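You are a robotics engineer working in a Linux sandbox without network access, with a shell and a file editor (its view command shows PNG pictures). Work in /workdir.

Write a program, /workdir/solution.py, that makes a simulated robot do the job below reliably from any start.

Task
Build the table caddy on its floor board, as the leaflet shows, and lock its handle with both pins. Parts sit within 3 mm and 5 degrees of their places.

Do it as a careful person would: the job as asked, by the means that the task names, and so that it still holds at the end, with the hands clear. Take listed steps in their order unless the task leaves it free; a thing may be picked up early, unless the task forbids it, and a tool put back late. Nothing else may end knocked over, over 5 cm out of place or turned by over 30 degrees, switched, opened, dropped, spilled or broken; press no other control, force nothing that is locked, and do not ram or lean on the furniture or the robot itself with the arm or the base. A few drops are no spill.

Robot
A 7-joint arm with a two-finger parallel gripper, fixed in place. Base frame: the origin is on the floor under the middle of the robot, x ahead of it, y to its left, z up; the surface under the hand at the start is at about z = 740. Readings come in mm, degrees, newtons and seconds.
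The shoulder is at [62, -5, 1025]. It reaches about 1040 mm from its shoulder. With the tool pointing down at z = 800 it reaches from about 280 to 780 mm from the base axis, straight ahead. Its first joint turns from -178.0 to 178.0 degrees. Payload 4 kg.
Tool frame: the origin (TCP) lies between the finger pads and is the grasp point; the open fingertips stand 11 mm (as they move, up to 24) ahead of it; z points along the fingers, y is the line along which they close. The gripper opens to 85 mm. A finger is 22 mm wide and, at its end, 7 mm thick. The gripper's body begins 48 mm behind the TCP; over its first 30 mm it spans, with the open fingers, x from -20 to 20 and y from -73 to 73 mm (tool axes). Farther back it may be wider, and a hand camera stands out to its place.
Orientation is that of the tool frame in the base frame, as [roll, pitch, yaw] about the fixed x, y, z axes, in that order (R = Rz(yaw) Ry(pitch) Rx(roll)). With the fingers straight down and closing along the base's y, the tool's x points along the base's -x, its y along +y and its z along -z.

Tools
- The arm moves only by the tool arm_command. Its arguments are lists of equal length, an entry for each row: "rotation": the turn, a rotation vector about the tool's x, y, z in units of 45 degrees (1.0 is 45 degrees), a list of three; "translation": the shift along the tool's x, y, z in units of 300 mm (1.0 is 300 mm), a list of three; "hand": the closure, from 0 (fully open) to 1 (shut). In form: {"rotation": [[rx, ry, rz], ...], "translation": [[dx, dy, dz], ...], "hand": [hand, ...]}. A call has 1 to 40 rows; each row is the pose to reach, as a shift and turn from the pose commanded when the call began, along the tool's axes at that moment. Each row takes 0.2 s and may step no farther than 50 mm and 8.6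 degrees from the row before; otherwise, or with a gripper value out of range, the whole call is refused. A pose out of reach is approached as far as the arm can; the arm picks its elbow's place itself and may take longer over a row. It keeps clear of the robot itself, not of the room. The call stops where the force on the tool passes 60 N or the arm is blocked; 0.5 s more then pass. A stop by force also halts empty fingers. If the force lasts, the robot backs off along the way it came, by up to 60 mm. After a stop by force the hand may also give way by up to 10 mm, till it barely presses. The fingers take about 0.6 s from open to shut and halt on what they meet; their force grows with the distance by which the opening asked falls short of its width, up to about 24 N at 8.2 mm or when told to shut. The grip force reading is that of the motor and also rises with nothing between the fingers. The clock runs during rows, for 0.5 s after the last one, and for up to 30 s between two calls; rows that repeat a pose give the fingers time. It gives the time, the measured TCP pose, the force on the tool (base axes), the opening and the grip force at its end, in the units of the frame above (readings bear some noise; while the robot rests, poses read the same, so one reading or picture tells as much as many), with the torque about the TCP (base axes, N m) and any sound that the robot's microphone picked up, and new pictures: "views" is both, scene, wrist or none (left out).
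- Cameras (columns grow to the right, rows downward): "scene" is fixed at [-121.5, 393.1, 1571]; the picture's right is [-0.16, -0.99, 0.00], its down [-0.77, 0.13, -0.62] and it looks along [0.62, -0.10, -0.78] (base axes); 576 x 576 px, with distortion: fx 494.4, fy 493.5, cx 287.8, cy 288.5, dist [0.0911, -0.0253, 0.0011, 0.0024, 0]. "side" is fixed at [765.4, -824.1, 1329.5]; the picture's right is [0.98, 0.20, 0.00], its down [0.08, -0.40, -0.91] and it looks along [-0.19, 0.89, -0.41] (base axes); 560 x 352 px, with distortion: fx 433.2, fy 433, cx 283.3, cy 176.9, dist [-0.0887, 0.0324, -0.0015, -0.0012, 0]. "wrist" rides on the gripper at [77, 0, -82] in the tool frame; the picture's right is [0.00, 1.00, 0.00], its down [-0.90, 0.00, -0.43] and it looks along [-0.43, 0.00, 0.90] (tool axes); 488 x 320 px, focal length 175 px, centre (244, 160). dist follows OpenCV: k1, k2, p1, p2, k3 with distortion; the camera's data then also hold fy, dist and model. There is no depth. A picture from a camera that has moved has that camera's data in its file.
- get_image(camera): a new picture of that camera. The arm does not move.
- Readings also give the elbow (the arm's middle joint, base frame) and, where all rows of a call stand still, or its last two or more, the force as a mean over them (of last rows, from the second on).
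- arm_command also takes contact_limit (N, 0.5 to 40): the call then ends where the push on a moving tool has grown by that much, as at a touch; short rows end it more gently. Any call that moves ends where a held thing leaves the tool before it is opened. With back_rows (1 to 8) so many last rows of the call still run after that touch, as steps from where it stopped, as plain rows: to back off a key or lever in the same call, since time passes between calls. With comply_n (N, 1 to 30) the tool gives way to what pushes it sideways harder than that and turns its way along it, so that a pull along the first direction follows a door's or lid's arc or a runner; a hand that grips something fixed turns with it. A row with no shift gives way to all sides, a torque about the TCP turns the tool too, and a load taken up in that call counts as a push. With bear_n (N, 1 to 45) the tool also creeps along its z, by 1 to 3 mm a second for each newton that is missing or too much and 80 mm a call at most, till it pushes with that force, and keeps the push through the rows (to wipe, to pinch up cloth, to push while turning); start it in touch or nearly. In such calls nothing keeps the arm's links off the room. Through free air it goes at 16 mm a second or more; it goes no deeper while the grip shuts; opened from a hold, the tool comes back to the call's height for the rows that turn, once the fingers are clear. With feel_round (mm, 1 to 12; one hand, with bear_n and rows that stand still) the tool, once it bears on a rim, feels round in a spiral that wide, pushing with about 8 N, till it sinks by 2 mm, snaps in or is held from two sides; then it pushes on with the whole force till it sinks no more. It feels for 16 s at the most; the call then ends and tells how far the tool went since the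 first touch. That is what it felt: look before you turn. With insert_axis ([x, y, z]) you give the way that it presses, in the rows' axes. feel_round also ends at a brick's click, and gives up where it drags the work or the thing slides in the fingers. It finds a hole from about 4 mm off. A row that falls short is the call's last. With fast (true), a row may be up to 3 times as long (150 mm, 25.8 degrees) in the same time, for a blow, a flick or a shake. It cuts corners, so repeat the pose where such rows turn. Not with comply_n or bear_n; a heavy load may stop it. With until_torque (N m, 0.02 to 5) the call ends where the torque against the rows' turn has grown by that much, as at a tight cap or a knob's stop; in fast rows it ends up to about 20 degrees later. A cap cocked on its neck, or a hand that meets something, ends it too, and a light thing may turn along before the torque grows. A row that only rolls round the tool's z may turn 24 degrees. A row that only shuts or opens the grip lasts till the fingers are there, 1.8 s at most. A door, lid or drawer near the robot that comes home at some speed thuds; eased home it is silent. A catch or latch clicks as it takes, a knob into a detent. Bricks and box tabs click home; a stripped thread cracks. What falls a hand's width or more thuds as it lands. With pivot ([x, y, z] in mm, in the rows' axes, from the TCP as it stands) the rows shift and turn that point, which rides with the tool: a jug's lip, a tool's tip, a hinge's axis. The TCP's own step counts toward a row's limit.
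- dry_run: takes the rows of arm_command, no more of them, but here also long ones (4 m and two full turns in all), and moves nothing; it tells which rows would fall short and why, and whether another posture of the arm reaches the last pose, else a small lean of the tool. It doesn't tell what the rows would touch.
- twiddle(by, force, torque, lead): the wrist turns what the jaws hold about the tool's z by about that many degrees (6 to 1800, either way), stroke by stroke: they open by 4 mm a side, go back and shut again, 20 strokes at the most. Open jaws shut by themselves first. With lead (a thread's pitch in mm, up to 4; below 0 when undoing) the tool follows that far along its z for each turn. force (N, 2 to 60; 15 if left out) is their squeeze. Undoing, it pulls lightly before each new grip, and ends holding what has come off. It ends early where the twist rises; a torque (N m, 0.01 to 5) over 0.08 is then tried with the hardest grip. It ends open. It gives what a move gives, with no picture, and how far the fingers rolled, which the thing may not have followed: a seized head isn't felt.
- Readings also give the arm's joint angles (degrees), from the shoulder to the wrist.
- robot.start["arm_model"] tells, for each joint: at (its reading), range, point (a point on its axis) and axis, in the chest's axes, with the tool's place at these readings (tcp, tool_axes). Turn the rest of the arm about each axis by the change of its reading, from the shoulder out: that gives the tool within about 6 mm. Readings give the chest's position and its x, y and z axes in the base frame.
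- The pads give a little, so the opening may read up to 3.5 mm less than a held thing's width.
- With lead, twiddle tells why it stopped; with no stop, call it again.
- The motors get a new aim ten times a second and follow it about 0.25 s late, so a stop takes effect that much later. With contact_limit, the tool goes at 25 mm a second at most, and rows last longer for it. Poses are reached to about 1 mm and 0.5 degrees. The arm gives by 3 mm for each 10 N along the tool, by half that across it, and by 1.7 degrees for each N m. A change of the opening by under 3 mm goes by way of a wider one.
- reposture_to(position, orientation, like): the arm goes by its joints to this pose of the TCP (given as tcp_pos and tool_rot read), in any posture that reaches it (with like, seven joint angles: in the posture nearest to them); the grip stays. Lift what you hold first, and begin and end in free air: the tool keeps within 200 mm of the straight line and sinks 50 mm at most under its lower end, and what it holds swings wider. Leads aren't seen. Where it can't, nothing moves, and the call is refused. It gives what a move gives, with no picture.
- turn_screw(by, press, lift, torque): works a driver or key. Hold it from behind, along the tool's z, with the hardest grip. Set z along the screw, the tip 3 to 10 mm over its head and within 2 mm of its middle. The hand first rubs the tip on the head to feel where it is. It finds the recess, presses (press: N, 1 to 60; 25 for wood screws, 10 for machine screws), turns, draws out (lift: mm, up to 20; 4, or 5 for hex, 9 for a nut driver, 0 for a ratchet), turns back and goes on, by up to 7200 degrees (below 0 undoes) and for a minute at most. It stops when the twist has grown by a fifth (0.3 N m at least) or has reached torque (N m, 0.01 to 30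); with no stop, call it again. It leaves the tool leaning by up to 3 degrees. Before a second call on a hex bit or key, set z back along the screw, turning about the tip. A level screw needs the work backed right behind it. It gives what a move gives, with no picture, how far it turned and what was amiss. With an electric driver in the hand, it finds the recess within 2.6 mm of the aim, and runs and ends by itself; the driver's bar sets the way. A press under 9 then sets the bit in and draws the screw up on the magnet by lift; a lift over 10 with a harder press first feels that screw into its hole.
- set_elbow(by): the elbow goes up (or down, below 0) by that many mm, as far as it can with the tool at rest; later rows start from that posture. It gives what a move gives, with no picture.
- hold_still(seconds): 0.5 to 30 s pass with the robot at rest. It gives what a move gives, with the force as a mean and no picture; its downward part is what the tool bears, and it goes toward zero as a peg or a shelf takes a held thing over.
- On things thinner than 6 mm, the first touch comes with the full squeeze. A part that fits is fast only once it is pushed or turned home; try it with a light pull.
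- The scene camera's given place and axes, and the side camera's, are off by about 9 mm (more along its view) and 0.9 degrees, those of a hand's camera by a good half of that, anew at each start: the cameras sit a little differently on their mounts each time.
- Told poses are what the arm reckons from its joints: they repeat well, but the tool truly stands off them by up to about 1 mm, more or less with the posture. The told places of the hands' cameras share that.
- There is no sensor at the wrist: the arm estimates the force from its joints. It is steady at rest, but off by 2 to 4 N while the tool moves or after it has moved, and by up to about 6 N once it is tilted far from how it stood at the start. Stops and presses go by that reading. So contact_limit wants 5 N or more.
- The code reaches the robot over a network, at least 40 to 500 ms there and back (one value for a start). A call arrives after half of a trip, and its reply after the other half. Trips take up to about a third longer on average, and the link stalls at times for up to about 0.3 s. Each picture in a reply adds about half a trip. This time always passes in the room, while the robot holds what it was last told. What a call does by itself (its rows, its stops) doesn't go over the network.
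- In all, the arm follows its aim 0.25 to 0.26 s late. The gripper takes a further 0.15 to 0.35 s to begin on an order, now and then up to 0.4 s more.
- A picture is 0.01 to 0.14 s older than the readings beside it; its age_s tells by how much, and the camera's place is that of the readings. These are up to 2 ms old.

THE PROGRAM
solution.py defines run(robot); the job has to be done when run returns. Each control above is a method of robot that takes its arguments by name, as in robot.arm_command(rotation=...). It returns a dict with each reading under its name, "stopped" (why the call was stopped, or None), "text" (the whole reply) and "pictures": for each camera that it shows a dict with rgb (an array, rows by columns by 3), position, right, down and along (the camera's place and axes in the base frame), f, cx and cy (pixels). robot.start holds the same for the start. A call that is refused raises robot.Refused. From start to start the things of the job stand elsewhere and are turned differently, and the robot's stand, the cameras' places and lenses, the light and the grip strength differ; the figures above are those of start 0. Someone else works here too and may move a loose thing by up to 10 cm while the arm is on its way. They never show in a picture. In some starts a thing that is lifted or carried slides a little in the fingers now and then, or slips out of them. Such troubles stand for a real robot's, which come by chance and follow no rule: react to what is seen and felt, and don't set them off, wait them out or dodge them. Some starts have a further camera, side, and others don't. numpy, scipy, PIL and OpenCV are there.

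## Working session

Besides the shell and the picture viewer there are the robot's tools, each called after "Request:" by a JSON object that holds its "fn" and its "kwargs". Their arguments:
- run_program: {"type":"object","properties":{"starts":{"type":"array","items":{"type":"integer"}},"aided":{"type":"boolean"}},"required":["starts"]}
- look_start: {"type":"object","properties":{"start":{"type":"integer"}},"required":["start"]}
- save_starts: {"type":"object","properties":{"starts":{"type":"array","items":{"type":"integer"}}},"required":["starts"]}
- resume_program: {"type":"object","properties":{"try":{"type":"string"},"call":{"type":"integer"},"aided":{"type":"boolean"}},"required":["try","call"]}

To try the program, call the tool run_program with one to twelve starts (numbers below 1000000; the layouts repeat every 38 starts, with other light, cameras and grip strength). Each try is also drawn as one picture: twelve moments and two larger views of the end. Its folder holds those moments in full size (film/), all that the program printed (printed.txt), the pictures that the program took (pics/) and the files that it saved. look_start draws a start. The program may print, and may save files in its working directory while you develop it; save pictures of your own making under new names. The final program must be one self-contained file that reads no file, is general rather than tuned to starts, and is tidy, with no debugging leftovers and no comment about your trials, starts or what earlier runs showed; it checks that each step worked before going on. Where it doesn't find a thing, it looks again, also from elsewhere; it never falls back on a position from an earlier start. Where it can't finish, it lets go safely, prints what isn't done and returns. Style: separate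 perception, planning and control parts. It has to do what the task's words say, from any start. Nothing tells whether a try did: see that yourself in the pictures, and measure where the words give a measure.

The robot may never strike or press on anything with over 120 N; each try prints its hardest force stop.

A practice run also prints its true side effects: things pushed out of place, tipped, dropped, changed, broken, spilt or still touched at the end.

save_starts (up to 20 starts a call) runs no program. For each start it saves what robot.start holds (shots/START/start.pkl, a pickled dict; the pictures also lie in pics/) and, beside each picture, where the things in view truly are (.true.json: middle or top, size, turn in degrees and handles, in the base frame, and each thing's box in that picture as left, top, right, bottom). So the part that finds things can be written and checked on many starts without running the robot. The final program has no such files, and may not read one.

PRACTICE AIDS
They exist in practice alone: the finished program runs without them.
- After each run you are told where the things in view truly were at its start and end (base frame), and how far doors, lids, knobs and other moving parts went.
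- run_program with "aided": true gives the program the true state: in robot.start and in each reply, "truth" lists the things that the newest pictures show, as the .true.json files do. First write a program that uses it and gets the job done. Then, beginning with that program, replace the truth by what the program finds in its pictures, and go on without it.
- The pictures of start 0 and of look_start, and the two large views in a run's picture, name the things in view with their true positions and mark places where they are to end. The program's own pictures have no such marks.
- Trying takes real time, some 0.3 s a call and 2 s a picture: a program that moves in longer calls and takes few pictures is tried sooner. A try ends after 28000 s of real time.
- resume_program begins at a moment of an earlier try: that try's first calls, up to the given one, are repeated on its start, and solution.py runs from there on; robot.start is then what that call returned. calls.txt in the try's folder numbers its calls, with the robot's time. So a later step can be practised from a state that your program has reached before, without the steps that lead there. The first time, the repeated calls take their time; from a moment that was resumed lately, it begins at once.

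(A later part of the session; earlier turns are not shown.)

```bash
cd /workdir && cat src/c_find.py src/d_scene.py
```

```text
def colour_features(view):
    """Warmth (red over blue), brightness and redness (red over what the warmth accounts for) of each pixel, in logs."""
    red, green, blue = np.log(cv2.GaussianBlur(view.image, (0, 0), 0.7) + 4).transpose(2, 0, 1)
    return red - blue, (red + green + blue) / 3, cv2.GaussianBlur(red - 1.92 * green + 0.92 * blue, (0, 0), 0.8)


def usual_colour(view):
    """The colour features of the table, which fills most of the middle of a distant picture."""
    rows, columns = (slice(n // 5, n - n // 5) for n in view.rgb.shape[:2])
    return tuple(np.median(feature[rows, columns]) for feature in colour_features(view))


@functools.lru_cache(32)
def wood_likeness(view, wood, usual):
    """For each pixel, from 0 to about 1, how much it looks like this wood."""
    warmth, brightness, redness = (feature - level for feature, level in zip(colour_features(view), usual))
    if wood == "orange":
        return np.clip((warmth - 0.15) / 0.35, 0, 1)
    if wood == "dark":
        return np.clip((redness - 0.02) / 0.09, 0, 1.5) * np.clip((0.2 - brightness) / 0.4, 0, 1)
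    if wood == "paper":
        return np.clip((0.03 - warmth) / 0.15, 0, 1) * np.clip((brightness + 0.3) / 0.4, 0, 1)
    return np.clip((brightness + 0.3) / 0.5, 0, 2.5) * np.clip((0.55 - warmth) / 0.2, 0, 1)


def uncovered(view, boxes):
    """1 where none of the boxes shows in the picture, else 0."""
    mask = np.ones(view.rgb.shape[:2], np.float32)
    for corners in view.project(boxes.corners())[0].reshape(-1, 8, 2):
        corners = corners[corners[:, 0] > -5e3]
        if len(corners) > 2:
            cv2.fillConvexPoly(mask, cv2.convexHull(np.round(corners).astype(np.int32)), 0)
    return mask


def probes(shape, frame, count=60):
    """Points on the most telling face of a shape, and points just around that face."""
    axes = frame[:3, :3] @ shape.boxes.axes[0]
    corners = shape.corners @ shape.boxes.axes[0]
    low, high = corners.min(0), corners.max(0)
    normal = np.argmax((1 if shape.wood in ("orange", "paper") else np.abs(axes[2])) / (high - low))
    border = np.clip(0.08 * np.median(high - low), 6, 16)
    ranges = [np.arange(a - border + 1, b + border, max(2.0, border / 3)) for a, b in zip(low, high)]
    ranges[normal] = [high[normal] if axes[2, normal] > 0 else low[normal]]
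    grid = np.stack(np.meshgrid(*ranges), axis=-1).reshape(-1, 3)
    distance = shape.boxes.distance_to(grid @ shape.boxes.axes[0].T)
    points = grid @ axes.T + frame[:3, 3]
    random = np.random.default_rng(0)
    return [random.permutation(points[chosen])[:count] for chosen in (distance < 0.5, distance > border / 2)]


def propose(views, usual, members, seed, centre, radius, covers, count, headings=(0, 360)):
    """The likeliest poses of a rigid group, found by its colours.

    `members` lists (shape, pose in the group); `seed` is the group's pose at x = y = 0 before it is turned about
    the vertical within `headings`; `covers` are boxes whose pixels say nothing. Returns (score, pose), best first.
    """
    cell, level_step = 4.0, 4.0
    points, weights, woods = [], [], []
    for shape, local in members:
        for sign, group in zip((1, -1), probes(shape, seed @ local, 120 // len(members))):
            points += list(group)
            weights += [sign / len(group) / len(members)] * len(group)
            woods += [shape.wood] * len(group)
    points = np.array(points)
    extent = np.linalg.norm(points[:, :2], axis=1).max()
    pad, size = int(extent / cell) + 2, 2 * int(radius / cell) + 1
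    ticks = cell * (np.arange(size + 2 * pad) - pad - size // 2)
    ground = np.stack(np.meshgrid(centre[0] + ticks, centre[1] + ticks, indexing="ij"), axis=-1)
    if np.ptp(points[:, 2]) > 60:
        level_step = 12.0
    keys = [(wood, level_step * round(z / level_step)) for wood, z in zip(woods, points[:, 2])]
    masks = [uncovered(view, Boxes.join([covers, view.robot_boxes])) for view in views]
    pictures = {wood: [np.dstack([wood_likeness(view, wood, usual[view.name]) * mask, mask])
                       for view, mask in zip(views, masks)] for wood in set(woods)}
    plans = {}
    for wood, z in set(keys):
        total = np.zeros(ground.shape, np.float32)
        for view, picture in zip(views, pictures[wood]):
            pixels = view.project(np.dstack([ground, np.full(ground.shape[:2], z)]))[0].astype(np.float32)
            total += cv2.remap(picture, pixels, None, cv2.INTER_LINEAR)
        plans[wood, z] = (total[..., 0] + 0.04) / (total[..., 1] + 0.1)
    yaws = np.arange(*headings, 360 / np.clip(extent, 24, 120))
    scores = np.zeros((len(yaws), size, size), np.float32)
    for score, yaw in zip(scores, yaws):
        cells = np.round(points @ turn(Z * yaw).T / cell).astype(int) + pad
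        for (i, j, _), key, weight in zip(cells, keys, weights):
            score += np.float32(weight) * plans[key][i:i + size, j:j + size]
    found = []
    for _ in range(count):
        k, i, j = np.unravel_index(scores.argmax(), scores.shape)
        found.append((scores[k, i, j], flat(*ground[i + pad, j + pad], 0, yaws[k]) @ seed))
        scores[np.abs(wrap(yaws - yaws[k])) < 20, max(i - 5, 0):i + 6, max(j - 5, 0):j + 6] = -1
    return found


Sighting = collections.namedtuple("Sighting", "merit share colour frame parent")

ON_TABLE = spread((9, 9, 0.2), (0.03, 0.03, 3))
AT_REST = spread((1.5, 1.5, 0.7), (0.08, 0.08, 0.4))
HELD = spread((0.6, 0.4, 0.8), (0.3, 0.6, 0.3))    # of a held part: y between the pads, z downward
PIN_HELD = spread((0.6, 0.4, 0.25), (0.3, 0.6, 0.3))
THREADED = spread((0.6, 0.4, 0.3), (0.3, 1.0, 0.3))    # of the held bar about a hole that it runs through
SLID = spread((3, 0.4, 6), (0.3, 4, 0.3))
PIN_SLID = spread((0.6, 0.4, 6), (0.3, 0.8, 0.3))  # a pin is too small to show more than how low it hangs
SLIDES = [(0, 0), (12, 0), (12, 8), (12, -8), (22, 0), *((5, side * swing) for swing in (16, 28, 42) for side in (1, -1))]
LEAST_SLIDE = 3.2
PLAY = {END_BOARD: spread((0.15, 0.15, 0.1), (0.4, 0.1, 0.2)), RAIL: spread((0.3, 0.2, 0.1), (0.5, 0.05, 0.1)),
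        DIVIDER: spread((0.3, 0.2, 0.1), (0.5, 0.1, 0.2)), BAR: spread((1.0, 0.3, 0.3), (0.5, 0.1, 0.1)),
        PIN: spread(0.3, 1.0)}                      # of a part in its holder or its seat
HALF_THREADED = spread((3, 0.5, 1.5), (0.7, 2, 1))
RACKING = spread(0.01, (1.5, 0.01, 0.01))          # of an end board while the handle bar is pushed through it


def resting_turns(shape):
    """The ways in which a loose part can lie, apart from turns about the vertical."""
    slat = (X * 90, X * 0, X * 180)
    return [turn(way) for way in {END_BOARD: slat[:1], RAIL: slat, DIVIDER: slat, BAR: slat[1:2], PIN: (X * 90, Y * 90)}[shape]]


def resting_pose(shape, rotation, ground, spot=(0, 0)):
    """The pose of a shape that is turned so and rests on the ground with its middle over a spot."""
    middle = rotation @ shape.middle
    return pose((spot[0] - middle[0], spot[1] - middle[1], ground - (shape.corners @ rotation[2]).min()), rotation)


def leaning_poses(shape, frame):
    """Poses that a lying part takes when one side or one end of it is propped up."""
    corners, middle = apply(frame, shape.corners), apply(frame, shape.middle)
    level_axes = sorted((axis for axis in frame[:3, :3].T if abs(axis[2]) < 0.5), key=lambda axis: np.ptp(corners @ axis))
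    for axis, angles in zip(level_axes, ((10, 20, 32), (18, 36, 54))):
        for angle in np.outer((1, -1), angles).flat:
            rotation = turn(axis * angle) @ frame[:3, :3]
            yield resting_pose(shape, rotation, corners[:, 2].min(), middle)


def rolled_poses(shape, frame):
    """A pose turned about the shape's long axis, through its middle."""
    return [frame @ pose(shape.middle, turn(shape.long_axis * angle)) @ pose(-shape.middle)
            for angle in (0, 20, -20, 45, -45, 90, -90, 180)]


def lying_poses(shape):
    """Poses of a part that lies on the table or on one of the boards."""
    return [resting_pose(shape, rotation, TABLE_Z + ground) for rotation in resting_turns(shape) for ground in (0, 9, 16)]


def propped_poses(shape):
    """Poses of a part that lies on top of the side rails, or with one end up."""
    poses = []
    for rotation in resting_turns(shape)[:1]:
        hinge = np.cross(Z, rotation @ shape.long_axis)
        angles = (12, 24, 36, 50) if shape in (RAIL, DIVIDER, BAR) else (22, -22, 45, -45)
        poses += [resting_pose(shape, turn(hinge * angle) @ rotation, TABLE_Z + 4) for angle in angles]
        poses += [resting_pose(shape, rotation, TABLE_Z + ground) for ground in (35, 58, 76)]
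    return poses


class Scene:
    """What is known of the things on the table and of the cameras."""

    def __init__(self, start, hand):
        self.hand = hand
        self.grip = Body("grip", None, parent=self.hand)      # takes up whatever a held part has slid
        self.floor = Body("floor board", FLOOR)
        self.leaflet = Body("leaflet", LEAFLET)
        self.bar = Body("handle bar", BAR)
        self.kits = {name: Body(name, shape) for name, shape in KITS.items()}
        self.parts = {name: Body(name, shape, local, self.kits[kit]) for name, (shape, kit, local) in PARTS.items()}
        self.parts[self.bar.name] = self.bar
        self.placed = set()
        self.mounts = {name: Body(name, None) for name in start["pictures"]}
        self.usual = {}

    def things(self):
        bodies = [self.floor, self.leaflet, *self.kits.values(), *self.parts.values()]
        return [body for body in bodies if body.lineage()[-1] in self.placed or self.hand in body.lineage()]

    def family(self, head):
        return [head] + [part for part in self.parts.values() if head in part.lineage()[1:]]

    def in_hand(self, part):
        return inverse(self.hand.pose) @ part.pose

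    def view(self, name, picture, robot_boxes):
        view = View(name, picture, self.mounts[name], robot_boxes)
        self.usual.setdefault(name, usual_colour(view))
        return view

    def support(self, views, bodies):
        return edge_support(views, bodies, self.things())

    def confirmed(self, views, bodies, share=0.6):
        """Whether the pictures together show these bodies where they are thought to be, or one of them clearly does."""
        shares, tried = np.transpose([self.support([view], bodies) for view in views])
        return shares @ tried >= share * tried.sum() >= share * 12 or np.any((shares > 0.88) & (tried >= 40))

    def fit(self, views, tracked, freedom, search=False):
        """Fits some bodies; the fixed cameras give a little, as the arm's told pose is a little off."""
        slack = {view.slack: spread(0.15, 0.03) if view.name == "wrist" else spread(1.0, 0.04) for view in views}
        return fit_edges(views, tracked, self.things(), {**slack, **freedom}, search)

    def play(self, part):
        return HALF_THREADED if part is self.bar and abs(part.local[0, 3]) > 25 else PLAY[part.shape]

    def follow_up(self, body, views, bar_shifted=False):
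        """Corrects the pose of a thing at rest, and of what it sits in. Returns whether it is there."""
        root, things, bar = body.lineage()[-1], self.things(), self.bar
        family = self.family(root)
        saved = [member.local for member in family]
        for looseness in (1, 4):
            for member in family[1:]:
                member.local = member.anchor
            own = (spread(1.5, 1.0) if root in self.parts.values() else AT_REST) * looseness
            if looseness > 1:
                search_edges(views, family, things, {root: own})
            for member in family[1:] if root is self.floor else []:
                if member is bar and bar_shifted:
                    search_edges(views, [bar], things, {bar: self.play(bar) + 2 * np.eye(6)[0]})
                elif member.shape is END_BOARD and bar.parent is self.grip:
                    search_edges(views, [member], things, {member: RACKING})
            freedom = {root: own, **{member: self.play(member) for member in family[1:]}}
            self.fit(views, family, freedom)
            if bar in family[1:] and self.family(bar) == [bar] and self.read_bar_shift(views):
                self.fit(views, family, freedom)
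            if self.confirmed(views, [body], 0.7) and self.confirmed(views, family, 0.72):
                if bar in family[1:]:
                    bar.anchor = shifted(bar.anchor, (bar.local - bar.anchor)[0, 3] * X)
                return True
            for member, local in zip(family, saved):
                member.local = local
        return False

    def hang(self, part, drop=0.0, swing=0.0, pivot=None):
        """Puts a held part back at its anchor in the hand, or so much lower and swung.

        The grip's z points downward, and its origin is the TCP unless another pivot is given.
        """
        down = -self.hand.pose[2, :3]
        origin = (0, 0, 0) if pivot is None else apply(inverse(self.hand.pose), pivot)
        self.grip.local = pose(origin, turn(Y * np.degrees(np.arctan2(down[0], down[2]))))
        part.parent = self.grip
        part.local = pose(drop * Z, turn(Y * swing)) @ inverse(self.grip.local) @ part.anchor

    def bearings(self):
        """The middles of those holes in the end boards that the bar runs through."""
        holes = apply(self.floor.pose, [(x, 0, HOLE_Z) for x in (-SLOT_X, SLOT_X)])
        along, across, up = apply(inverse(self.bar.pose), holes).T
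        return holes[(np.abs(along) < 118) & (np.hypot(across, up) < 6)]

    def follow_hold(self, part, views, refine=True):
        """Corrects where a part sits in the fingers. Returns whether it is seen there, and how far it has slid."""
        bearings = self.bearings() if part is self.bar else []
        if len(bearings):
            self.hang(part, pivot=bearings.mean(0))
            self.fit(views, [part], {self.grip: THREADED / len(bearings) ** 2})
            return self.confirmed(views, [part], 0.5), 0.0
        best, before = (0.0, None), (self.grip.local, part.local)
        for drop, swing in SLIDES[:1 if part.shape is PIN else None]:
            self.hang(part, drop, swing)
            self.fit(views, [part], {self.grip: PIN_SLID if part.shape is PIN else SLID}, search=True)
            shares, tried = np.transpose([self.support([view], [part]) for view in views])
            weights = np.minimum(tried, 30)
            merit = shares @ weights / max(weights.sum(), 12) - 0.06 * bool(drop or swing)
            if merit > best[0]:
                best = (merit, in_pad_plane(self.in_hand(part) @ inverse(part.anchor)))
            if best[0] > 0.84:
                break
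        seen, corners = best[0] > 0.5, apply(part.anchor, part.shape.corners)
        slid = np.linalg.norm(apply(best[1], corners) - corners, axis=1).max() if seen else 0.0
        if slid > LEAST_SLIDE:
            part.anchor = best[1] @ part.anchor
        if slid > LEAST_SLIDE or refine:
            self.hang(part)
            self.fit(views, [part], {self.grip: PIN_HELD if part.shape is PIN else HELD})
        else:
            self.grip.local, part.local = before
        return seen, slid

    def seats(self, shape):
        """The leaflet's places for a shape, as (parent, pose in it)."""
        return [(self.bar if shape is PIN else self.floor, local) for local in SEATS[shape]]

    def holders(self, shape, leans=(0,)):
        """The places on the parts boards that hold a shape upright, as (parent, pose in it).

        A slat also stands on end in an end board's holder, where it may lean to either side.
        """
        places = [(self.kits[kit], local) for own, kit, local in PARTS.values() if own is shape]
        if shape in (RAIL, DIVIDER):
            stands = [pose(-9 * Z, turn(X * lean)) @ pose((shape.high[0] - 8.9) * Z, turn(Y * angle))
                      for lean in leans for angle in (90, -90)]
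            places += [(kit, local @ stand) for kit, local in self.holders(END_BOARD) for stand in stands]
        return places

    def vacant(self, frame, part):
        """Whether no other part stands where this one would be."""
        others = Boxes.join(other.boxes() for other in self.things() if other is not part and other in self.parts.values())
        return part.shape.boxes.grown(-1.5).moved(frame).clearance(others) > 0

    def find(self, body, views, centre, radius):
        """Searches the pictures for a thing and whatever sits in it. Returns whether it was found."""
        before, family, is_part = body.pose, self.family(body), body in self.parts.values()
        body.put(before)
        self.placed.discard(body)
        masks = {view: edge_mask(view, self.things()) for view in views}

        def tried_out(colour, frame, parent=None):
            body.put(frame)
            everything = self.things() + family
            freedom = ON_TABLE if not is_part else spread(2, 3) if parent else spread(5, 4)
            fit_edges(views, family, everything, {body: freedom}, search=True, reaches=(2.5, 1.5))
            share, tried = edge_support(views, family, everything, masks)
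            sound = share > (0.7 if parent else 0.55) and tried >= 20 and not (is_part and self.sunk(body) > 4)
            return Sighting(share + 0.3 * colour - (not sound), share * sound, colour, body.pose, parent)

        def best_of(sightings):
            return sorted(sightings, key=lambda sighting: -sighting.merit)[:3]

        seeds = lying_poses(body.shape) if is_part else [flat(0, 0, TABLE_Z - body.shape.low[2])]
        coloured = self.by_colour(body, views, seeds, centre, radius)
        guesses = coloured + [(0.5, *place) for place in (self.landings(body, before) if is_part else [])]
        best = best_of(tried_out(*guess) for guess in guesses)
        if is_part and (body.shape is PIN or not best or best[0].share < 0.9):
            guesses = self.by_colour(body, views, propped_poses(body.shape), centre, radius)
            guesses += [(colour, leaning) for colour, frame in coloured[:2] for leaning in leaning_poses(body.shape, frame)]
            best = best_of(best + [tried_out(*guess) for guess in guesses])
            for sighting in [sighting for sighting in best if sighting.parent is None]:
                best += [tried_out(sighting.colour, frame) for frame in rolled_poses(body.shape, sighting.frame)]
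        best = [sighting for sighting in best_of(best) if sighting.merit > 0.55]
        body.put(*((best[0].frame, best[0].parent) if best else (before,)))
        if best:
            self.placed.add(body)
            if body is self.bar:
                self.read_bar_roll(views)
        return bool(best)

    def landings(self, part, before):
        """Where a lost part may sit, as (pose, parent): in a holder, in a seat, or straight under where it was."""
        sockets = self.holders(part.shape, (0, 13, -13)) + self.seats(part.shape)
        places = [(parent.pose @ local, parent) for parent, local in sockets
                  if parent in self.things() and self.vacant(parent.pose @ local, part)]
        if part is self.bar and np.linalg.norm((inverse(self.floor.pose) @ before)[1:3, 3] - (0, HOLE_Z)) < 15:
            return places + [(before, self.floor)]
        others = Boxes.join([TABLE] + [thing.boxes() for thing in self.things()])
        falls = (shifted(before, -drop * Z) for drop in range(0, 500, 3))
        return places + [(next((frame for frame in falls if part.shape.boxes.moved(frame).clearance(others) < 1), before), None)]

    def sunk(self, part):
        """How deep a part seems to be in the table or in another thing."""
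        others = Boxes.join([TABLE] + [thing.boxes() for thing in self.things() if part not in thing.lineage()])
        return max(0.0, -part.boxes().clearance(others))

    def by_colour(self, body, views, seeds, centre, radius):
        """The likeliest places where a thing lies in one of the seed poses, as (how well the colours fit, pose)."""
        members = [(member.shape, inverse(body.pose) @ member.pose) for member in self.family(body)
                   if member.shape.wood != "board" and (member is body or member.shape is not PIN)]
        covers = Boxes.join(thing.boxes() for thing in self.things()
                            if thing.shape.wood != "board" and (thing is not self.floor or body.shape.wood == "orange"))
        headings = bearing(centre) + np.array([-160, -20]) if body is self.leaflet else (0, 360)    # it faces the robot
        proposals = [proposal for seed in seeds if members
                     for proposal in propose(views, self.usual, members, seed, centre, radius, covers, 6, headings)]
        chosen = []
        for colour, frame in sorted(proposals, key=lambda proposal: -proposal[0]):
            alike = [np.linalg.norm(apply(frame, body.shape.middle) - apply(other, body.shape.middle)) < 25
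                     for _, other in chosen]
            if colour > 0.25 and sum(alike) < 5:
                chosen.append((colour, frame))
        return chosen[:10]

    def locate(self, body, views, centre, radius):
        """Confirms a thing where it was, else finds it or what it sits in elsewhere. Returns whether it is known."""
        root = body.lineage()[-1]
        if root in self.placed and self.follow_up(body, views, bar_shifted=True):
            return True
        if root is not body and not (root in self.placed and self.follow_up(root, views)):
            return self.find(root, views, centre, radius) and self.follow_up(body, views)
        return self.find(body, views, centre, radius)

    def hole_darkness(self, views, axis, shifts):
        """How dark the bar is where pin holes along an axis would be, for each of some shifts along its length.

        Returns the darkness and the sharpness of each sight of a hole, the latter 0 where it is hidden.
        """
        solids, sights = solids_of(thing for thing in self.things() if thing is not self.bar), []
        for view, end, side in itertools.product(views, (-1, 1), (-1, 1)):
            ring = np.array([0 * X, end * 8 * X, -end * 8 * X, 5.8 * np.cross(X, axis), -5.8 * np.cross(X, axis)])
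            spots = apply(self.bar.pose, np.outer(end * PIN_X + shifts, X)[:, None] + ring + side * 8.1 * axis)
            sight = view.pose[:3, 3] - spots[len(shifts) // 2, 0]
            sharpness = view.focal[0] * (side * self.bar.pose[:3, :3] @ axis) @ sight / (sight @ sight)
            if sharpness > 0.1:
                seen = view.sees(spots.reshape(-1, 3), solids).reshape(len(shifts), -1)
                seen[:, 3:] &= sharpness > 0.4
                level = np.log(lookup(view.image, view.project(spots)[0]).mean(2) + 4)
                telling = seen[:, 0] & seen[:, 1] & (seen.sum(1) > 2)
                darkness = np.where(seen, level, np.inf)[:, 1:].min(1) - level[:, 0]
                sights.append((np.where(telling, darkness, 0), telling * sharpness))
        return np.reshape(sights, (-1, 2, len(shifts))).transpose(1, 0, 2)

    def read_bar_roll(self, views):
        """Turns the model of the bar by a quarter if its holes show in the other pair of faces."""
        means = []
        for axis in (Z, Y):
            darkness, sharpness = self.hole_darkness(views, axis, np.zeros(1))
            means.append(np.average(darkness, weights=sharpness ** 2) if sharpness.any() else 0.15)
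        if means[1] > means[0]:
            self.bar.put(self.bar.pose @ pose(rotation=turn(X * 90)), self.bar.parent)

    def read_bar_shift(self, views):
        """Moves the model of the bar along its length, if its holes clearly show elsewhere. Returns whether they do."""
        shifts = np.arange(-45.0, 46.0)
        darkness = np.convolve(self.hole_darkness(views, Z, shifts)[0].clip(0, 0.8).sum(0), np.ones(5) / 5, "same")
        elsewhere = darkness.max() > max(0.5, 0.25 + darkness[np.abs(shifts) < 2.5].max())
        if elsewhere:
            self.bar.local = self.bar.local @ pose(shifts[darkness.argmax()] * X)
        return elsewhere

    def mount_spread(self, name):
        return spread(5, 0.6) if name == "wrist" else spread(12, 1.0)

    def floor_guesses(self, views, centre, radius):
        """Poses at which the colours suggest the floor board, well apart from each other and the likeliest first."""
        seed, guesses = flat(0, 0, TABLE_Z - FLOOR.low[2]), []
        for _, frame in propose(views, self.usual, [(FLOOR, np.eye(4))], seed, centre, radius, Boxes.join([]), 40):
            if all(gap(frame, other)[0] > 80 for other in guesses):
                guesses.append(frame)
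        return guesses[:4]

    def align_cameras(self, views, around):
        """A first correction of each camera's place, from the floor board. Returns whether the board was found.

        If it was not, it is left at its likeliest place.
        """
        wrist_views, wrist = [view for view in views if view.name == "wrist"], self.mounts["wrist"]
        floor, misses = [self.floor], []
        for guess in self.floor_guesses(views, around, 450):
            self.floor.put(self.floor_guesses(wrist_views, guess[:3, 3], 60)[0])
            fit_edges(wrist_views, floor, floor, {self.floor: ON_TABLE, wrist: self.mount_spread("wrist")}, True)
            shares = [edge_support([view], floor, floor)[0] for view in wrist_views]
            if min(shares) > 0.7:
                break
            misses.append((sum(shares), self.floor.pose))
            wrist.local = np.eye(4)
        else:
            self.floor.put(max(misses, key=lambda miss: miss[0])[1])
            return False
        self.placed.add(self.floor)
        for name, mount in self.mounts.items():
            own = [view for view in views if view.name == name]
            if mount is not wrist and own:
                fit_edges(own, floor, floor, {mount: self.mount_spread(name)}, True)
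        return True

    def calibrate(self, views):
        """Fits all that was found and the cameras' mounts to all these pictures together."""
        things = self.things()
        for name, mount in self.mounts.items():
            own = [view for view in views if view.name == name]
            if name != "wrist" and own:
                fit_edges(own, things, things, {mount: self.mount_spread(name) / 2}, True)
        freedom = {body: spread(3, 2) if body is self.bar else ON_TABLE for body in things if body.parent is None}
        freedom.update({mount: self.mount_spread(name) for name, mount in self.mounts.items()})
        freedom.update({view.slack: spread(0.35, 0.04) for view in views if view.name == "wrist"})
        fit_edges(views, things, things, freedom, reaches=(4, 2.5, 1.5, 1.3))
```

```bash
cd /workdir && sed -n 328,389p src/a_models.py && cat src/e_plan.py
```

```text
# Each part: its shape, the board that it is delivered on and its place there.
PARTS = {
    "end board 1": (END_BOARD, "end kit", flat(5, 45, 17.9, 90)),
    "end board 2": (END_BOARD, "end kit", flat(-60, 45, 17.9, 90)),
    "side rail 1": (RAIL, "rail kit", flat(15, 0, 18, 90)),
    "side rail 2": (RAIL, "rail kit", flat(73, 0, 18, 90)),
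    "divider": (DIVIDER, "end kit", flat(-30, -85, 18, 0)),
    "pin 1": (PIN, "end kit", flat(70, -60, 26, 90)),
    "pin 2": (PIN, "end kit", flat(70, 20, 26, 90)),
}

# Where the leaflet puts the parts: the pins in the handle bar's frame, the others in the floor board's.
SEATS = {
    END_BOARD: [flat(x, 0, 0, 90) for x in (-SLOT_X, SLOT_X)],
    RAIL: [flat(0, y, RAIL_Z) for y in (-RAIL_Y, RAIL_Y)],
    DIVIDER: [flat(0, 0, RAIL_Z, 90)],
    BAR: [flat(0, 0, HOLE_Z)],
    PIN: [flat(x, 0, 8, 90) for x in (-PIN_X, PIN_X)],
}

FULL_OPENING = 85.0
HAND_CAMERA = np.array([77.0, 0.0, -82.0])


def fingertip(width):
    """How far the fingertips stand ahead of the TCP at this opening."""
    return np.sqrt(57.15 ** 2 - (width / 2 - 5.7) ** 2) - 32.9


@functools.lru_cache(64)
def finger_boxes(width):
    """The two pads with their backs, in the tool frame."""
    tip, inner = fingertip(width), width / 2
    boxes = []
    for side in (-1, 1):
        y = side * np.array([inner, inner + 6.5])
        boxes += [Boxes.span((-11, 11), y, (tip - 37.5, tip - 2.5)), Boxes.span((-8.5, 8.5), y, (tip - 3, tip)),
                  Boxes.span((-7.5, 7.5), side * np.array([inner + 6.5, inner + 13.5]), (tip - 45, tip - 6))]
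    return Boxes.join(boxes)


@functools.lru_cache(64)
def palm_boxes(width):
    """The finger links, the gripper's body, its cameras and the wrist, in the tool frame."""
    tip, inner, share = fingertip(width), width / 2, width / FULL_OPENING
    boxes = [Boxes.span((-20, 20), (-24, 24), (-70, -48.5)), Boxes.span((-20, 20), (-43, 43), (-102, -64)),
             Boxes.span((-56, -34), (-18, 18), (-122, -83)), Boxes.span((35, 82), (-46, 46), (-170, -136)),
             Boxes((84, 0, -97), (13, 14, 13), turn(Y * -25.4)), Boxes.beam((35, 0, -122), (72, 0, -107), Y, 8, 5)]
    for yaw in (0, 45):
        boxes += [Boxes((0, 0, -150), (36, 36, 50), turn(Z * yaw)), Boxes((0, 0, -280), (43, 43, 80), turn(Z * yaw))]
    for side in (-1, 1):
        joint, heel = (0, side * (inner + 7), tip - 43), (0, side * (inner + 25), tip - 50)
        knuckle = (0, side * (56 + 22 * share - 15 * share ** 2), -65 - 23 * share)
        boxes += [Boxes.beam((0, side * 12.7, -76), joint, X, 18, 6, 4), Boxes.beam(joint, heel, X, 14, 6, 3),
                  Boxes.beam(heel, knuckle, X, 14, 6.5, 6), Boxes.beam((0, side * 31, -84), knuckle, X, 8, 9)]
    return Boxes.join(boxes)


def hand_boxes(width):
    return Boxes.join([finger_boxes(width), palm_boxes(width)])


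# ======================================================================================
# Planning
# ======================================================================================

POINTING_DOWN = turn(X * 180)
FINGER_ROOMS = (10.0, 6.0, 3.5, 2.0)     # on each side of a part before the fingers close, the widest that fits
HOLDER_DEPTH = {END_BOARD: TENON, RAIL: 18.0, DIVIDER: 18.0, PIN: PIN_SHANK}
SEAT_DEPTH = {END_BOARD: TENON, RAIL: 36.0, DIVIDER: 36.0, PIN: PIN_SHANK}
LEAST_ROOM = 0.35
SAG = 25.0                          # allowed for under a carried part, in case it slides
PALM_ROOM = Boxes.span((-28, 28), (-24, 24), (-70, -40))


class Reach:
    """What the arm can reach with its elbow up."""

    def __init__(self, start):
        model = start["arm_model"]
        points = np.array(model["point"]) + start["chest position"]
        self.shoulder = np.append(points[0, :2], points[1, 2])
        self.upper_arm = np.linalg.norm(points[3] - points[1])
        self.forearm = np.linalg.norm(points[5] - points[3])
        self.length = self.upper_arm + self.forearm - 15
        self.hand = np.linalg.norm(np.add(model["tcp"], start["chest position"]) - points[5])

    def joints(self, tools):
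        """Places of the wrist and the elbow for an array of tool poses."""
        wrist = tools[:, :3, 3] - self.hand * tools[:, :3, 2]
        length = np.linalg.norm(wrist - self.shoulder, axis=1, keepdims=True)
        outward = (wrist - self.shoulder) / length
        along = (self.upper_arm ** 2 - self.forearm ** 2 + length ** 2) / (2 * length)
        rise = np.sqrt(np.maximum(self.upper_arm ** 2 - along ** 2, 0))
        return wrist, self.shoulder + along * outward + rise * unit(Z - outward * outward[:, 2:])

    def judge(self, tools):
        """For each tool pose, the room left to the arm's limits (mm; a degree counts 3) and the last joint's angle."""
        wrist, elbow = self.joints(tools)
        fingers, forearm, offset = tools[:, :3, 2], unit(wrist - elbow), wrist - self.shoulder
        hinge = unit(np.cross(forearm, fingers))
        bend = np.degrees(np.arccos(np.clip(np.sum(forearm * fingers, axis=1), -1, 1)))
        twist = np.degrees(np.arccos(np.clip(np.sum(hinge * unit(np.cross(Z, offset)), axis=1), -1, 1)))
        roll = np.degrees(np.arctan2(np.sum(tools[:, :3, 0] * hinge, axis=1),
                                     np.sum(tools[:, :3, 0] * np.cross(fingers, hinge), axis=1)))
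        length = np.linalg.norm(offset, axis=1)
        room = np.min([self.length - length, length - 300, 3 * (112 - bend), 3 * (bend - 18),
                       3 * (135 - twist), np.linalg.norm(offset[:, :2], axis=1) - 230, 3 * (166 - np.abs(roll))], axis=0)
        return room, roll

    def follows(self, start, path, roll=None):
        """Whether the arm can follow a path from a pose at which its last joint stands at `roll`."""
        rooms, rolls = self.judge(np.concatenate([start[None], path]))
        rolls = np.unwrap(rolls, period=360)
        if roll is not None:
            rolls += 360 * round((roll - rolls[0]) / 360)
        return (np.abs(rolls).max() <= max(170, abs(rolls[0]) + 1) and abs(rolls[-1]) <= 180
                and rooms.min() >= min(-6, rooms[0] - 3, rooms[-1] - 3))

    def forearm_boxes(self, tools):
        return Boxes.join(Boxes.beam(wrist, elbow, Z, 55, 65, 45) for wrist, elbow in zip(*self.joints(tools)))

    def azimuth(self, point):
        return bearing(point[:2] - self.shoulder[:2])

    def polar(self, radius, azimuth, z):
        return np.append(self.shoulder[:2], z) + turn(Z * azimuth) @ X * radius


class Grasp:
    """A pose of the tool in a part's frame, with the part's width there and how poor a hold it is.

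    In a rough grasp the pads meet edges, not faces, so the part may turn as they close.
    """

    def __init__(self, shape, tool, width, cost=0.0, rough=False):
        self.tool, self.width, self.cost, self.rough = tool, width, cost, rough
        between = np.linspace(-40, fingertip(width), 30)[:, None, None] * Z + np.array([-14, 0, 14])[:, None] * X
        between = between.reshape(-1, 3)
        deepest = between[shape.boxes.distance_to(apply(tool, between)) < 1.5, 2].min(initial=10)
        self.standoff = max(42.0, fingertip(width) - deepest + 14)    # how far back the fingertips are clear of it

    def holds(self, width):
        """Whether shut fingers that stand this far apart have the part."""
        return width > 3 if self.rough else abs(width - self.width) < 2.3


# Where a shape can be held: closing axis, width, points between the pads, how far the fingertips pass them, cost.
GRIP_SITES = {
    END_BOARD: [(Y, 12, [(0, 0, 134), (0, 0, 112)], 16, 0.0), (X, 40, [(0, 0, 136)], 13, 0.4)],
    RAIL: [(Y, 8, [(x, 0, 5) for x in (-38, -20, 20, 38)], 13, 0.0),
           (Y, 8, [(x, 0, 9) for x in (-22, 22)], 7, 0.3), (Z, 36, [(x, 0, 0) for x in (-60, -22, 22, 60)], 10, 0.4)],
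    DIVIDER: [(Y, 8, [(x, 0, 7) for x in (-22, 0, 22)], 10, 0.0), (Z, 36, [(x, 0, 0) for x in (-20, 0, 20)], 10, 0.4)],
    BAR: [(axis, 16, [(x, 0, 0) for x in (-75, -56, -38, -22, 22, 38, 56, 75)], 10, 0.0) for axis in (Y, Z)],
    PIN: [(X, 15.8, [(0, y, 19) for y in (0, -8.5, 8.5, -11, 11)], 14, 0.0), (X, 15.8, [(0, 0, 23)], 3, 1.5),
          (Y, 7.8, [(0, 0, 19)], 13, 0.3), (Y, 7.8, [(0, 0, 23)], 3, 1.8)],
}


@functools.cache
def grasps_of(shape):
    """All the ways to hold a shape, among them those that keep the fingers off whatever it lies on."""
    volume = shape.boxes.half.prod(1)
    balance = volume @ shape.boxes.centre / volume.sum()
    weight = 8 * volume.sum() * 6e-6
    grasps = []
    for axis, width, points, depth, site_cost in GRIP_SITES[shape]:
        tip, fingers, palm = fingertip(width), finger_boxes(width + 1), palm_boxes(width)
        pad = np.stack(np.meshgrid(np.arange(-10, 11, 2), [0], tip - np.arange(1, 37, 2)), axis=-1).reshape(-1, 3)
        for point, angle in itertools.product(points, np.arange(0, 360, 7.5 if shape is END_BOARD else 15)):
            approach = turn(axis * angle) @ np.roll(axis, 1)
            deep = pose(point + approach * (depth - tip), np.column_stack([np.cross(axis, approach), axis, approach]))
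            tools = [deep]
            for ground in np.array([1, -1, 1, -1])[:, None] * np.repeat([np.roll(axis, 1), np.roll(axis, 2)], 2, axis=0):
                excess = (apply(deep, fingers.corners()) @ ground).max() - (shape.corners @ ground).max() + 1.2
                if excess > 0 and ground @ approach > -0.01:
                    tools.append(shifted(deep, -excess * ground))
            for tool in tools:
                touching = np.all([shape.boxes.distance_to(apply(tool, pad + side * (width / 2 - 0.4) * Y)) < 0.01
                                   for side in (-1, 1)], axis=0)
                if touching.sum() < 14 or fingers.moved(tool).clearance(shape.boxes) < 0.2:
                    continue
                contact = apply(tool, pad[touching])
                radius = np.linalg.norm(contact - contact.mean(0), axis=1).mean()
                cost = site_cost + 12 / touching.sum() + weight * np.linalg.norm(contact.mean(0) - balance) / radius / 25
                for hand in (tool, tool @ flat(0, 0, 0, 180)):
                    if Boxes.join([palm, PALM_ROOM]).moved(hand).clearance(shape.boxes) > 0.5:
                        grasps.append(Grasp(shape, hand, width, cost))
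    return grasps


def pinches_of(part):
    """Rough grasps of a loose part, with the fingertips level however it leans."""
    shape, frame = part.shape, part.pose
    skin = np.linspace(shape.edges[:, 0], shape.edges[:, 1], 60).reshape(-1, 3)
    across, grasps = unit(np.cross(Z + 0.01 * X, frame[:3, :3] @ shape.long_axis)), []
    for closing, tilt in itertools.product((across, np.cross(across, Z)), (0, 15, -15, 30, -30, 45, -45)):
        approach = turn(closing * tilt) @ -Z
        axes = inverse(frame) @ pose(part.middle(), np.column_stack([np.cross(closing, approach), closing, approach]))
        points = apply(inverse(axes), skin)
        for site in np.arange(-80, 81, 8):
            band = points[np.abs(points[:, 0] - site) < 10]
            if len(band) == 0 or abs(band[:, 0].mean() - site) > 7 or not 7 < np.ptp(band[:, 1]) < 64:
                continue
            left, right = band[:, 1].min(), band[:, 1].max()
            contact = max(band[np.abs(band[:, 1] - side) < 0.5, 2].min() for side in (left, right))
            width = round(right - left)
            for depth, yaw in itertools.product((3.5, 6, 11), (0, 180)):
                tool = axes @ flat(site, (left + right) / 2, contact + depth - fingertip(width), yaw)
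                if hand_boxes(width + 3).moved(tool).clearance(shape.boxes) > 0.2:
                    grasps.append(Grasp(shape, tool, width, abs(site) / 60 + 6 / depth, rough=True))
    return grasps


class Station:
    """A place where a part can rest, and the straight way by which it gets there or leaves.

    `depth` of the way's `run` lies inside a socket. The part starts on it tipped by the rotation vector `lean`.
    """

    def __init__(self, local, parent=None, way_in=-Z, depth=0.0, run=None, cost=0.0, lean=(0, 0, 0)):
        self.local, self.parent, self.cost = local, parent, cost
        self.local_way, self.depth, self.lean = way_in, depth, lean
        self.run = depth + 22 if run is None else run

    @property
    def frame(self):
        return self.parent.pose if self.parent else np.eye(4)

    @property
    def pose(self):
        return self.frame @ self.local

    @property
    def way_in(self):
        return self.frame[:3, :3] @ self.local_way

    def short_of(self, distance):
        tipped = turn(np.multiply(self.lean, np.clip((distance - 6) / 10, 0, 1)))
        return self.frame @ pose(self.local[:3, 3] - distance * tipped @ self.local_way, tipped @ self.local[:3, :3])

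    def twins(self, shape):
        return [Station(self.local @ twin, self.parent, self.local_way, self.depth, self.run, self.cost, self.lean)
                for twin in shape.twins]


def tool_coordinates(tool):
    """Position, swing away from pointing down, and turn about the vertical: six numbers that blend well."""
    axis = np.cross(-Z, tool[:3, 2])
    swing = unit(axis) * np.degrees(np.arctan2(np.linalg.norm(axis), -tool[2, 2]))
    return np.array([*tool[:3, 3], *swing[:2], bearing(turn(-swing) @ tool[:3, 0])])


def tool_pose(coordinates):
    x, y, z, swing_x, swing_y, yaw = coordinates
    return pose((x, y, z), turn((swing_x, swing_y, 0)) @ turn(Z * yaw) @ POINTING_DOWN)


def smooth_path(waypoints, step, turn_step=7.5):
    """Tool poses, one for each row, through waypoints in tool coordinates, eased at the ends and corners.

    `step` is the longest shift of a row: one number, or one for each leg.
    """
    waypoints = np.array(waypoints)
    legs = np.diff(waypoints, axis=0)
    rows = np.maximum(np.linalg.norm(legs[:, :3], axis=1) / step,
                      (np.linalg.norm(legs[:, 3:5], axis=1) + np.abs(legs[:, 5])) / turn_step)
    stamps = np.append(0, np.cumsum(rows + 1e-6))
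    times = np.linspace(0, stamps[-1], int(np.ceil(stamps[-1])) + 1)
    samples = np.column_stack([np.interp(times, stamps, column) for column in waypoints.T])
    padded = np.vstack([samples[:1], samples, samples[-1:], samples[-1:]])
    return np.array([tool_pose(c) for c in (padded[:-2] + padded[1:-1] + padded[2:]) / 3])


def keeps_clear(boxes, sag, start, path, obstacles, margin):
    """Whether boxes that ride on the tool, `sag` lower, pass the obstacles with a margin that shrinks toward the ends."""
    def clearance(tool):
        return boxes.moved(shifted(tool, -sag * Z)).clearance(obstacles, margin + 2)

    ends = [(end, clearance(end) - 1.5) for end in (start, path[-1])]
    for tool in path[np.argsort(np.abs(np.arange(len(path)) - len(path) / 2))]:
        needed = min(margin, *(room + (margin + 2) * np.linalg.norm((tool - end)[:3, 3] * (0.006, 0.006, 0.001))
                               for end, room in ends))
        if clearance(tool) < needed:
            return False
    return True


class Planner:
    """Chooses grasps, resting places and paths that the arm reaches and that touch nothing."""

    def __init__(self, scene, reach):
        self.scene, self.reach = scene, reach
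        self.failures = []          # tool poses at which a move has gone wrong

    def obstacles(self, without=None):
        return Boxes.join([TABLE] + [body.boxes().grown(10 if body.shape is LEAFLET else 0)
                                     for body in self.scene.things() if body is not without])

    def hand_room(self, tools, width, obstacles):
        """How well the hand clears the obstacles at these poses: 0 is not at all, 1 is enough, 3 is amply."""
        room = np.inf
        for boxes, enough in ((finger_boxes(width), 0.7), (palm_boxes(width), 5.0)):
            if room > LEAST_ROOM:
                swept = Boxes.join(boxes.moved(tool) for tool in tools)
                room = min(room, swept.clearance(obstacles, 3 * enough) / enough)
        return room

    def opening(self, tool, grasp, obstacles):
        """The opening with which the fingers can come to a grasp or leave it, and the room that they have then."""
        tools = [tool @ pose(-distance * Z) for distance in np.linspace(0, grasp.standoff, 4)]
        for rank, side in enumerate(FINGER_ROOMS):
            room = self.hand_room(tools, grasp.width + 2 * side, obstacles)
            if room > 1:
                break
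        return grasp.width + 2 * side, min(room, (3, 2, 1.3, 0.8)[rank])

    def costs(self, part, station, grasps):
        """What it costs to take or leave a part at a station with each grasp; infinite where it can't be done."""
        obstacles, holds = self.obstacles(part), np.array([grasp.tool for grasp in grasps])
        way = np.array([station.short_of(d) for d in np.linspace(0, station.run, 2 + int(station.run / 20))])
        tools, away, back = way[0] @ holds, way[-1] @ holds, way[0] @ holds
        back[:, :3, 3] -= np.array([[grasp.standoff] for grasp in grasps]) * tools[:, :3, 2]
        margins, rolls = zip(*(self.reach.judge(t) for t in (tools, away, back)))
        margin = np.where(np.ptp(rolls, axis=0) < 90, np.min(np.add(margins, [[0], [0], [5]]), axis=0), -np.inf)
        tilt = np.degrees(np.arccos(np.clip(-tools[:, 2, 2], -1, 1)))
        failed = sum((np.abs(tools - tool)[:, :3] * (60, 60, 60, 1)).max((1, 2)) < 12 for tool in self.failures)
        extra = station.cost + tilt / 60 + 1.5 * np.maximum(0, 1 - margin / 45) ** 2 + 0.5 * failed
        costs = np.full(len(grasps), np.inf)
        for i in np.nonzero((margin > -5) & (tilt < 93))[0]:
            room = self.hand_room(way @ holds[i], grasps[i].width, obstacles)
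            if room > LEAST_ROOM:
                room = min(room, self.opening(tools[i], grasps[i], obstacles)[1])
            if room > LEAST_ROOM and self.reach.forearm_boxes(np.array([tools[i], away[i]])).clearance(obstacles) > 15:
                blind = obstacles.hide(apply(away[i], HAND_CAMERA), station.pose[None, :3, 3] + Z)[0]
                costs[i] = extra[i] + 0.15 * (3 - room) + 4 * max(0, 1 - room) + 0.4 * blind
        return costs

    def cheapest(self, part, grasps, so_far, stations):
        """The best (cost, grasp, station), given what each grasp has cost so far."""
        usable = np.nonzero(np.isfinite(so_far))[0]
        best = (np.inf, None, None)
        for station in stations if len(usable) else []:
            costs = so_far[usable] + self.costs(part, station, [grasps[i] for i in usable])
            if costs.min() < best[0]:
                best = (costs.min(), grasps[usable[costs.argmin()]], station)
        return best

    def source_of(self, part):
        """Where a part rests now, with the way by which it comes free."""
        if part.parent is None:     # it may have been measured a little too deep in whatever it lies on
            return Station(shifted(part.pose, (min(self.scene.sunk(part), 3) + 0.7) * Z))
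        if part.shape is BAR:
            return Station(part.pose, run=0)
        return Station(part.pose, depth=(SEAT_DEPTH if self.scene.floor in part.lineage() else HOLDER_DEPTH)[part.shape])

    def taking(self, part, grasps=None):
        """The grasps of a part, all exact ones unless given, and what it costs to take it with each."""
        grasps = grasps or grasps_of(part.shape)
        return grasps, np.array([grasp.cost for grasp in grasps]) + self.costs(part, self.source_of(part), grasps)

    def next_move(self, parts, goals, grasp=None):
        """The (part, grasp, station) that fills the hardest of the goals, or else leads toward one by way of a rest.

        A goal is a list of stations that serve alike; `grasp` is given for a part that is in the hand already.
        Returns None if there is no such move.
        """
        ways = [(part, [grasp], np.zeros(1)) if grasp else (part, *self.taking(part)) for part in parts]
        goals = [[twin for station in goal for twin in station.twins(parts[0].shape)] for goal in goals]
        table = [[(*self.cheapest(*way, goal), way[0]) for way in ways] for goal in goals]
        pairings = [[row[i] for row, i in zip(table, order)] for order in itertools.permutations(range(len(ways)))]
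        pairing = min(pairings, key=lambda moves: sum(min(move[0], 50) for move in moves))

        def options():
            yield sorted(pairing, key=lambda move: -move[0])
            yield sorted(sum(table, []), key=lambda move: move[0])
            yield ((*self.by_way_of_rest(*way, sum(goals, [])), way[0]) for way in ways)
            yield ((*self.into_the_open(part), part) for part in parts if part.parent is None)

        return next(((part, grasp, station) for moves in options() for _, grasp, station, part in moves if grasp), None)

    def into_the_open(self, part):
        """The best way to pinch an awkwardly lying part and bring it to a free spot."""
        return self.cheapest(part, *self.taking(part, pinches_of(part)), self.open_places(part, [part.pose[:3, :3]]))

    def by_way_of_rest(self, part, grasps, so_far, goals):
        """The best first move to a resting place from which one or two more grasps bring a part to a goal."""
        rests, every = self.rests(part), grasps_of(part.shape)
        if not rests:
            return np.inf, None, None
        holding = np.array([grasp.cost for grasp in every]) + 3
        at_rest = np.array([self.costs(part, rest, every) for rest in rests])
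        finish = holding + np.min([self.costs(part, goal, every) for goal in goals], axis=0)
        once = (at_rest + finish).min(1)
        twice = (at_rest + holding + (at_rest + once[:, None]).min(0)).min(1)
        for rest, onward in zip(rests, np.minimum(once, twice)):
            rest.cost += onward
        return self.cheapest(part, grasps, so_far, [rest for rest in rests if np.isfinite(rest.cost)])

    def free_spots(self, part, count):
        """Places on the table, among the things on it, that have most room around them."""
        things = [body for body in self.scene.things() if body is not part]
        outline = cv2.convexHull(Boxes.join(body.boxes() for body in things).corners()[:, :2].astype(np.float32))
        grid = np.array([self.reach.polar(radius, azimuth, TABLE_Z + 5) for radius in range(380, 640, 30)
                         for azimuth in range(-90, 135, 3)])
        grid = grid[[cv2.pointPolygonTest(outline, tuple(spot[:2]), True) > 15 for spot in grid]]
        lying = Boxes.join(body.boxes() for body in things)
        standing = Boxes.join(body.boxes() for body in things if body.shape.wood != "board")
        room, ground = lying.distance_to(grid), np.full(len(grid), TABLE_Z)
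        for kit in self.scene.kits.values():
            inside = (kit.shape.high[:2] - np.abs(apply(inverse(kit.pose), grid)[:, :2])).min(1)
            holders = Boxes.join([standing, kit.boxes().subset(slice(1, None))])
            on_board = np.minimum(inside + 15, holders.distance_to(grid + 9 * Z))
            room, ground = np.where(inside > 15, on_board, room), np.where(inside > 15, kit.pose[2, 3], ground)
        merit = np.minimum(room, 60) + 0.3 * np.minimum(standing.distance_to(grid + 60 * Z), 200)
        spots = []
        for _ in range(count):
            best = merit.argmax()
            spots.append((grid[best, :2], ground[best]))
            merit[np.linalg.norm(grid - grid[best], axis=1) < 110] = -np.inf
        return spots

    def open_places(self, part, rotations, cost=0.0):
        """Stations at free spots for a part that is turned in one of these ways, and then about the vertical."""
        others = Boxes.join(body.boxes() for body in self.scene.things() if body is not part)
        frames = [resting_pose(part.shape, turn(Z * yaw) @ rotation, ground, spot)
                  for spot, ground in self.free_spots(part, 3) for rotation in rotations for yaw in range(0, 360, 45)]
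        return [Station(frame, cost=cost) for frame in frames
                if part.shape.boxes.moved(shifted(frame, 6 * Z)).clearance(others) > 5]

    def rests(self, part):
        """Places where a part can be put down to take it in another grasp."""
        shape = part.shape
        rotations = [rotation @ twin[:3, :3] for rotation in resting_turns(shape)[:2] for twin in shape.twins]
        stations = self.open_places(part, list({tuple(np.round(turned[2]) + 0): turned for turned in rotations}.values()))
        if shape is BAR:
            stations += self.open_places(part, [turn(Y * 90), turn(Y * -90)], 1.0)
        for kit, local in self.scene.holders(shape):
            if self.scene.vacant(kit.pose @ local, part):
                stations += Station(local, kit, depth=HOLDER_DEPTH[shape], cost=0.3).twins(shape)
        return stations

    def route(self, start, goal, width, part=None, roll=None):
        """The lowest free path between two tool poses, with `part` in the hand if given; None if there is none."""
        obstacles, movers = self.obstacles(part), [(hand_boxes(width), 0.0)]
        if part:
            movers += [(part.shape.boxes.moved(self.scene.in_hand(part)), sag) for sag in (0.0, SAG)]
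        paths = [path for path in self.paths(start, goal, bool(part)) if self.reach.follows(start, path, roll)]
        for (margin, count), path in itertools.product(((20, 3), (6, 2), (0, 2)), paths):
            if (all(keeps_clear(boxes, sag, start, path, obstacles, margin) for boxes, sag in movers[:count])
                    and self.reach.forearm_boxes(path[::2]).clearance(obstacles) > margin / 2):
                return path
        return None

    def corner(self, end, height, inward):
        """A waypoint over the end of a path; where the arm is too short, the hand points outward to make up for it."""
        outward = unit(end[:2] - self.reach.shoulder[:2])
        choices = [np.r_[end[:2] - inward * outward, height, end[3:5] + lean * outward[::-1] * (1, -1), end[5]]
                   for lean in (0, 8, 16, 24, 32)]
        wrists = self.reach.joints(np.array([tool_pose(choice) for choice in choices]))[0]
        spare = self.reach.length - np.linalg.norm(wrists - self.reach.shoulder, axis=1)
        return choices[np.argmax(spare > 12)]

    def paths(self, start, goal, loaded):
        """Ways between two tool poses: straight, or lifted and drawn in toward the robot; the lowest first.

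        A loaded hand goes slower and rather up than toward the table's edge.
        """
        first, last = tool_coordinates(start), tool_coordinates(goal)
        speed, inward_cost = (28, 3.0) if loaded else (38, 1.2)
        detours = [(0, 0), *itertools.product((25, 50, 80, 110, 140, 180, 220, 270, 320), (0, 50, 120))]
        for (lift, inward), extra in itertools.product(sorted(detours, key=lambda d: d[0] + inward_cost * d[1]), (0, -360, 360)):
            last[5] = first[5] + wrap(last[5] - first[5]) + extra
            height = max(min(first[2], last[2]) + lift, first[2], last[2])
            corners = [self.corner(end, height, inward) for end in (first, last) if lift]
            waypoints = np.array([first, *corners, last])
            yield smooth_path(waypoints, np.clip(np.linalg.norm(np.diff(waypoints[:, :3], axis=0), axis=1) / 4, 10, speed))
```

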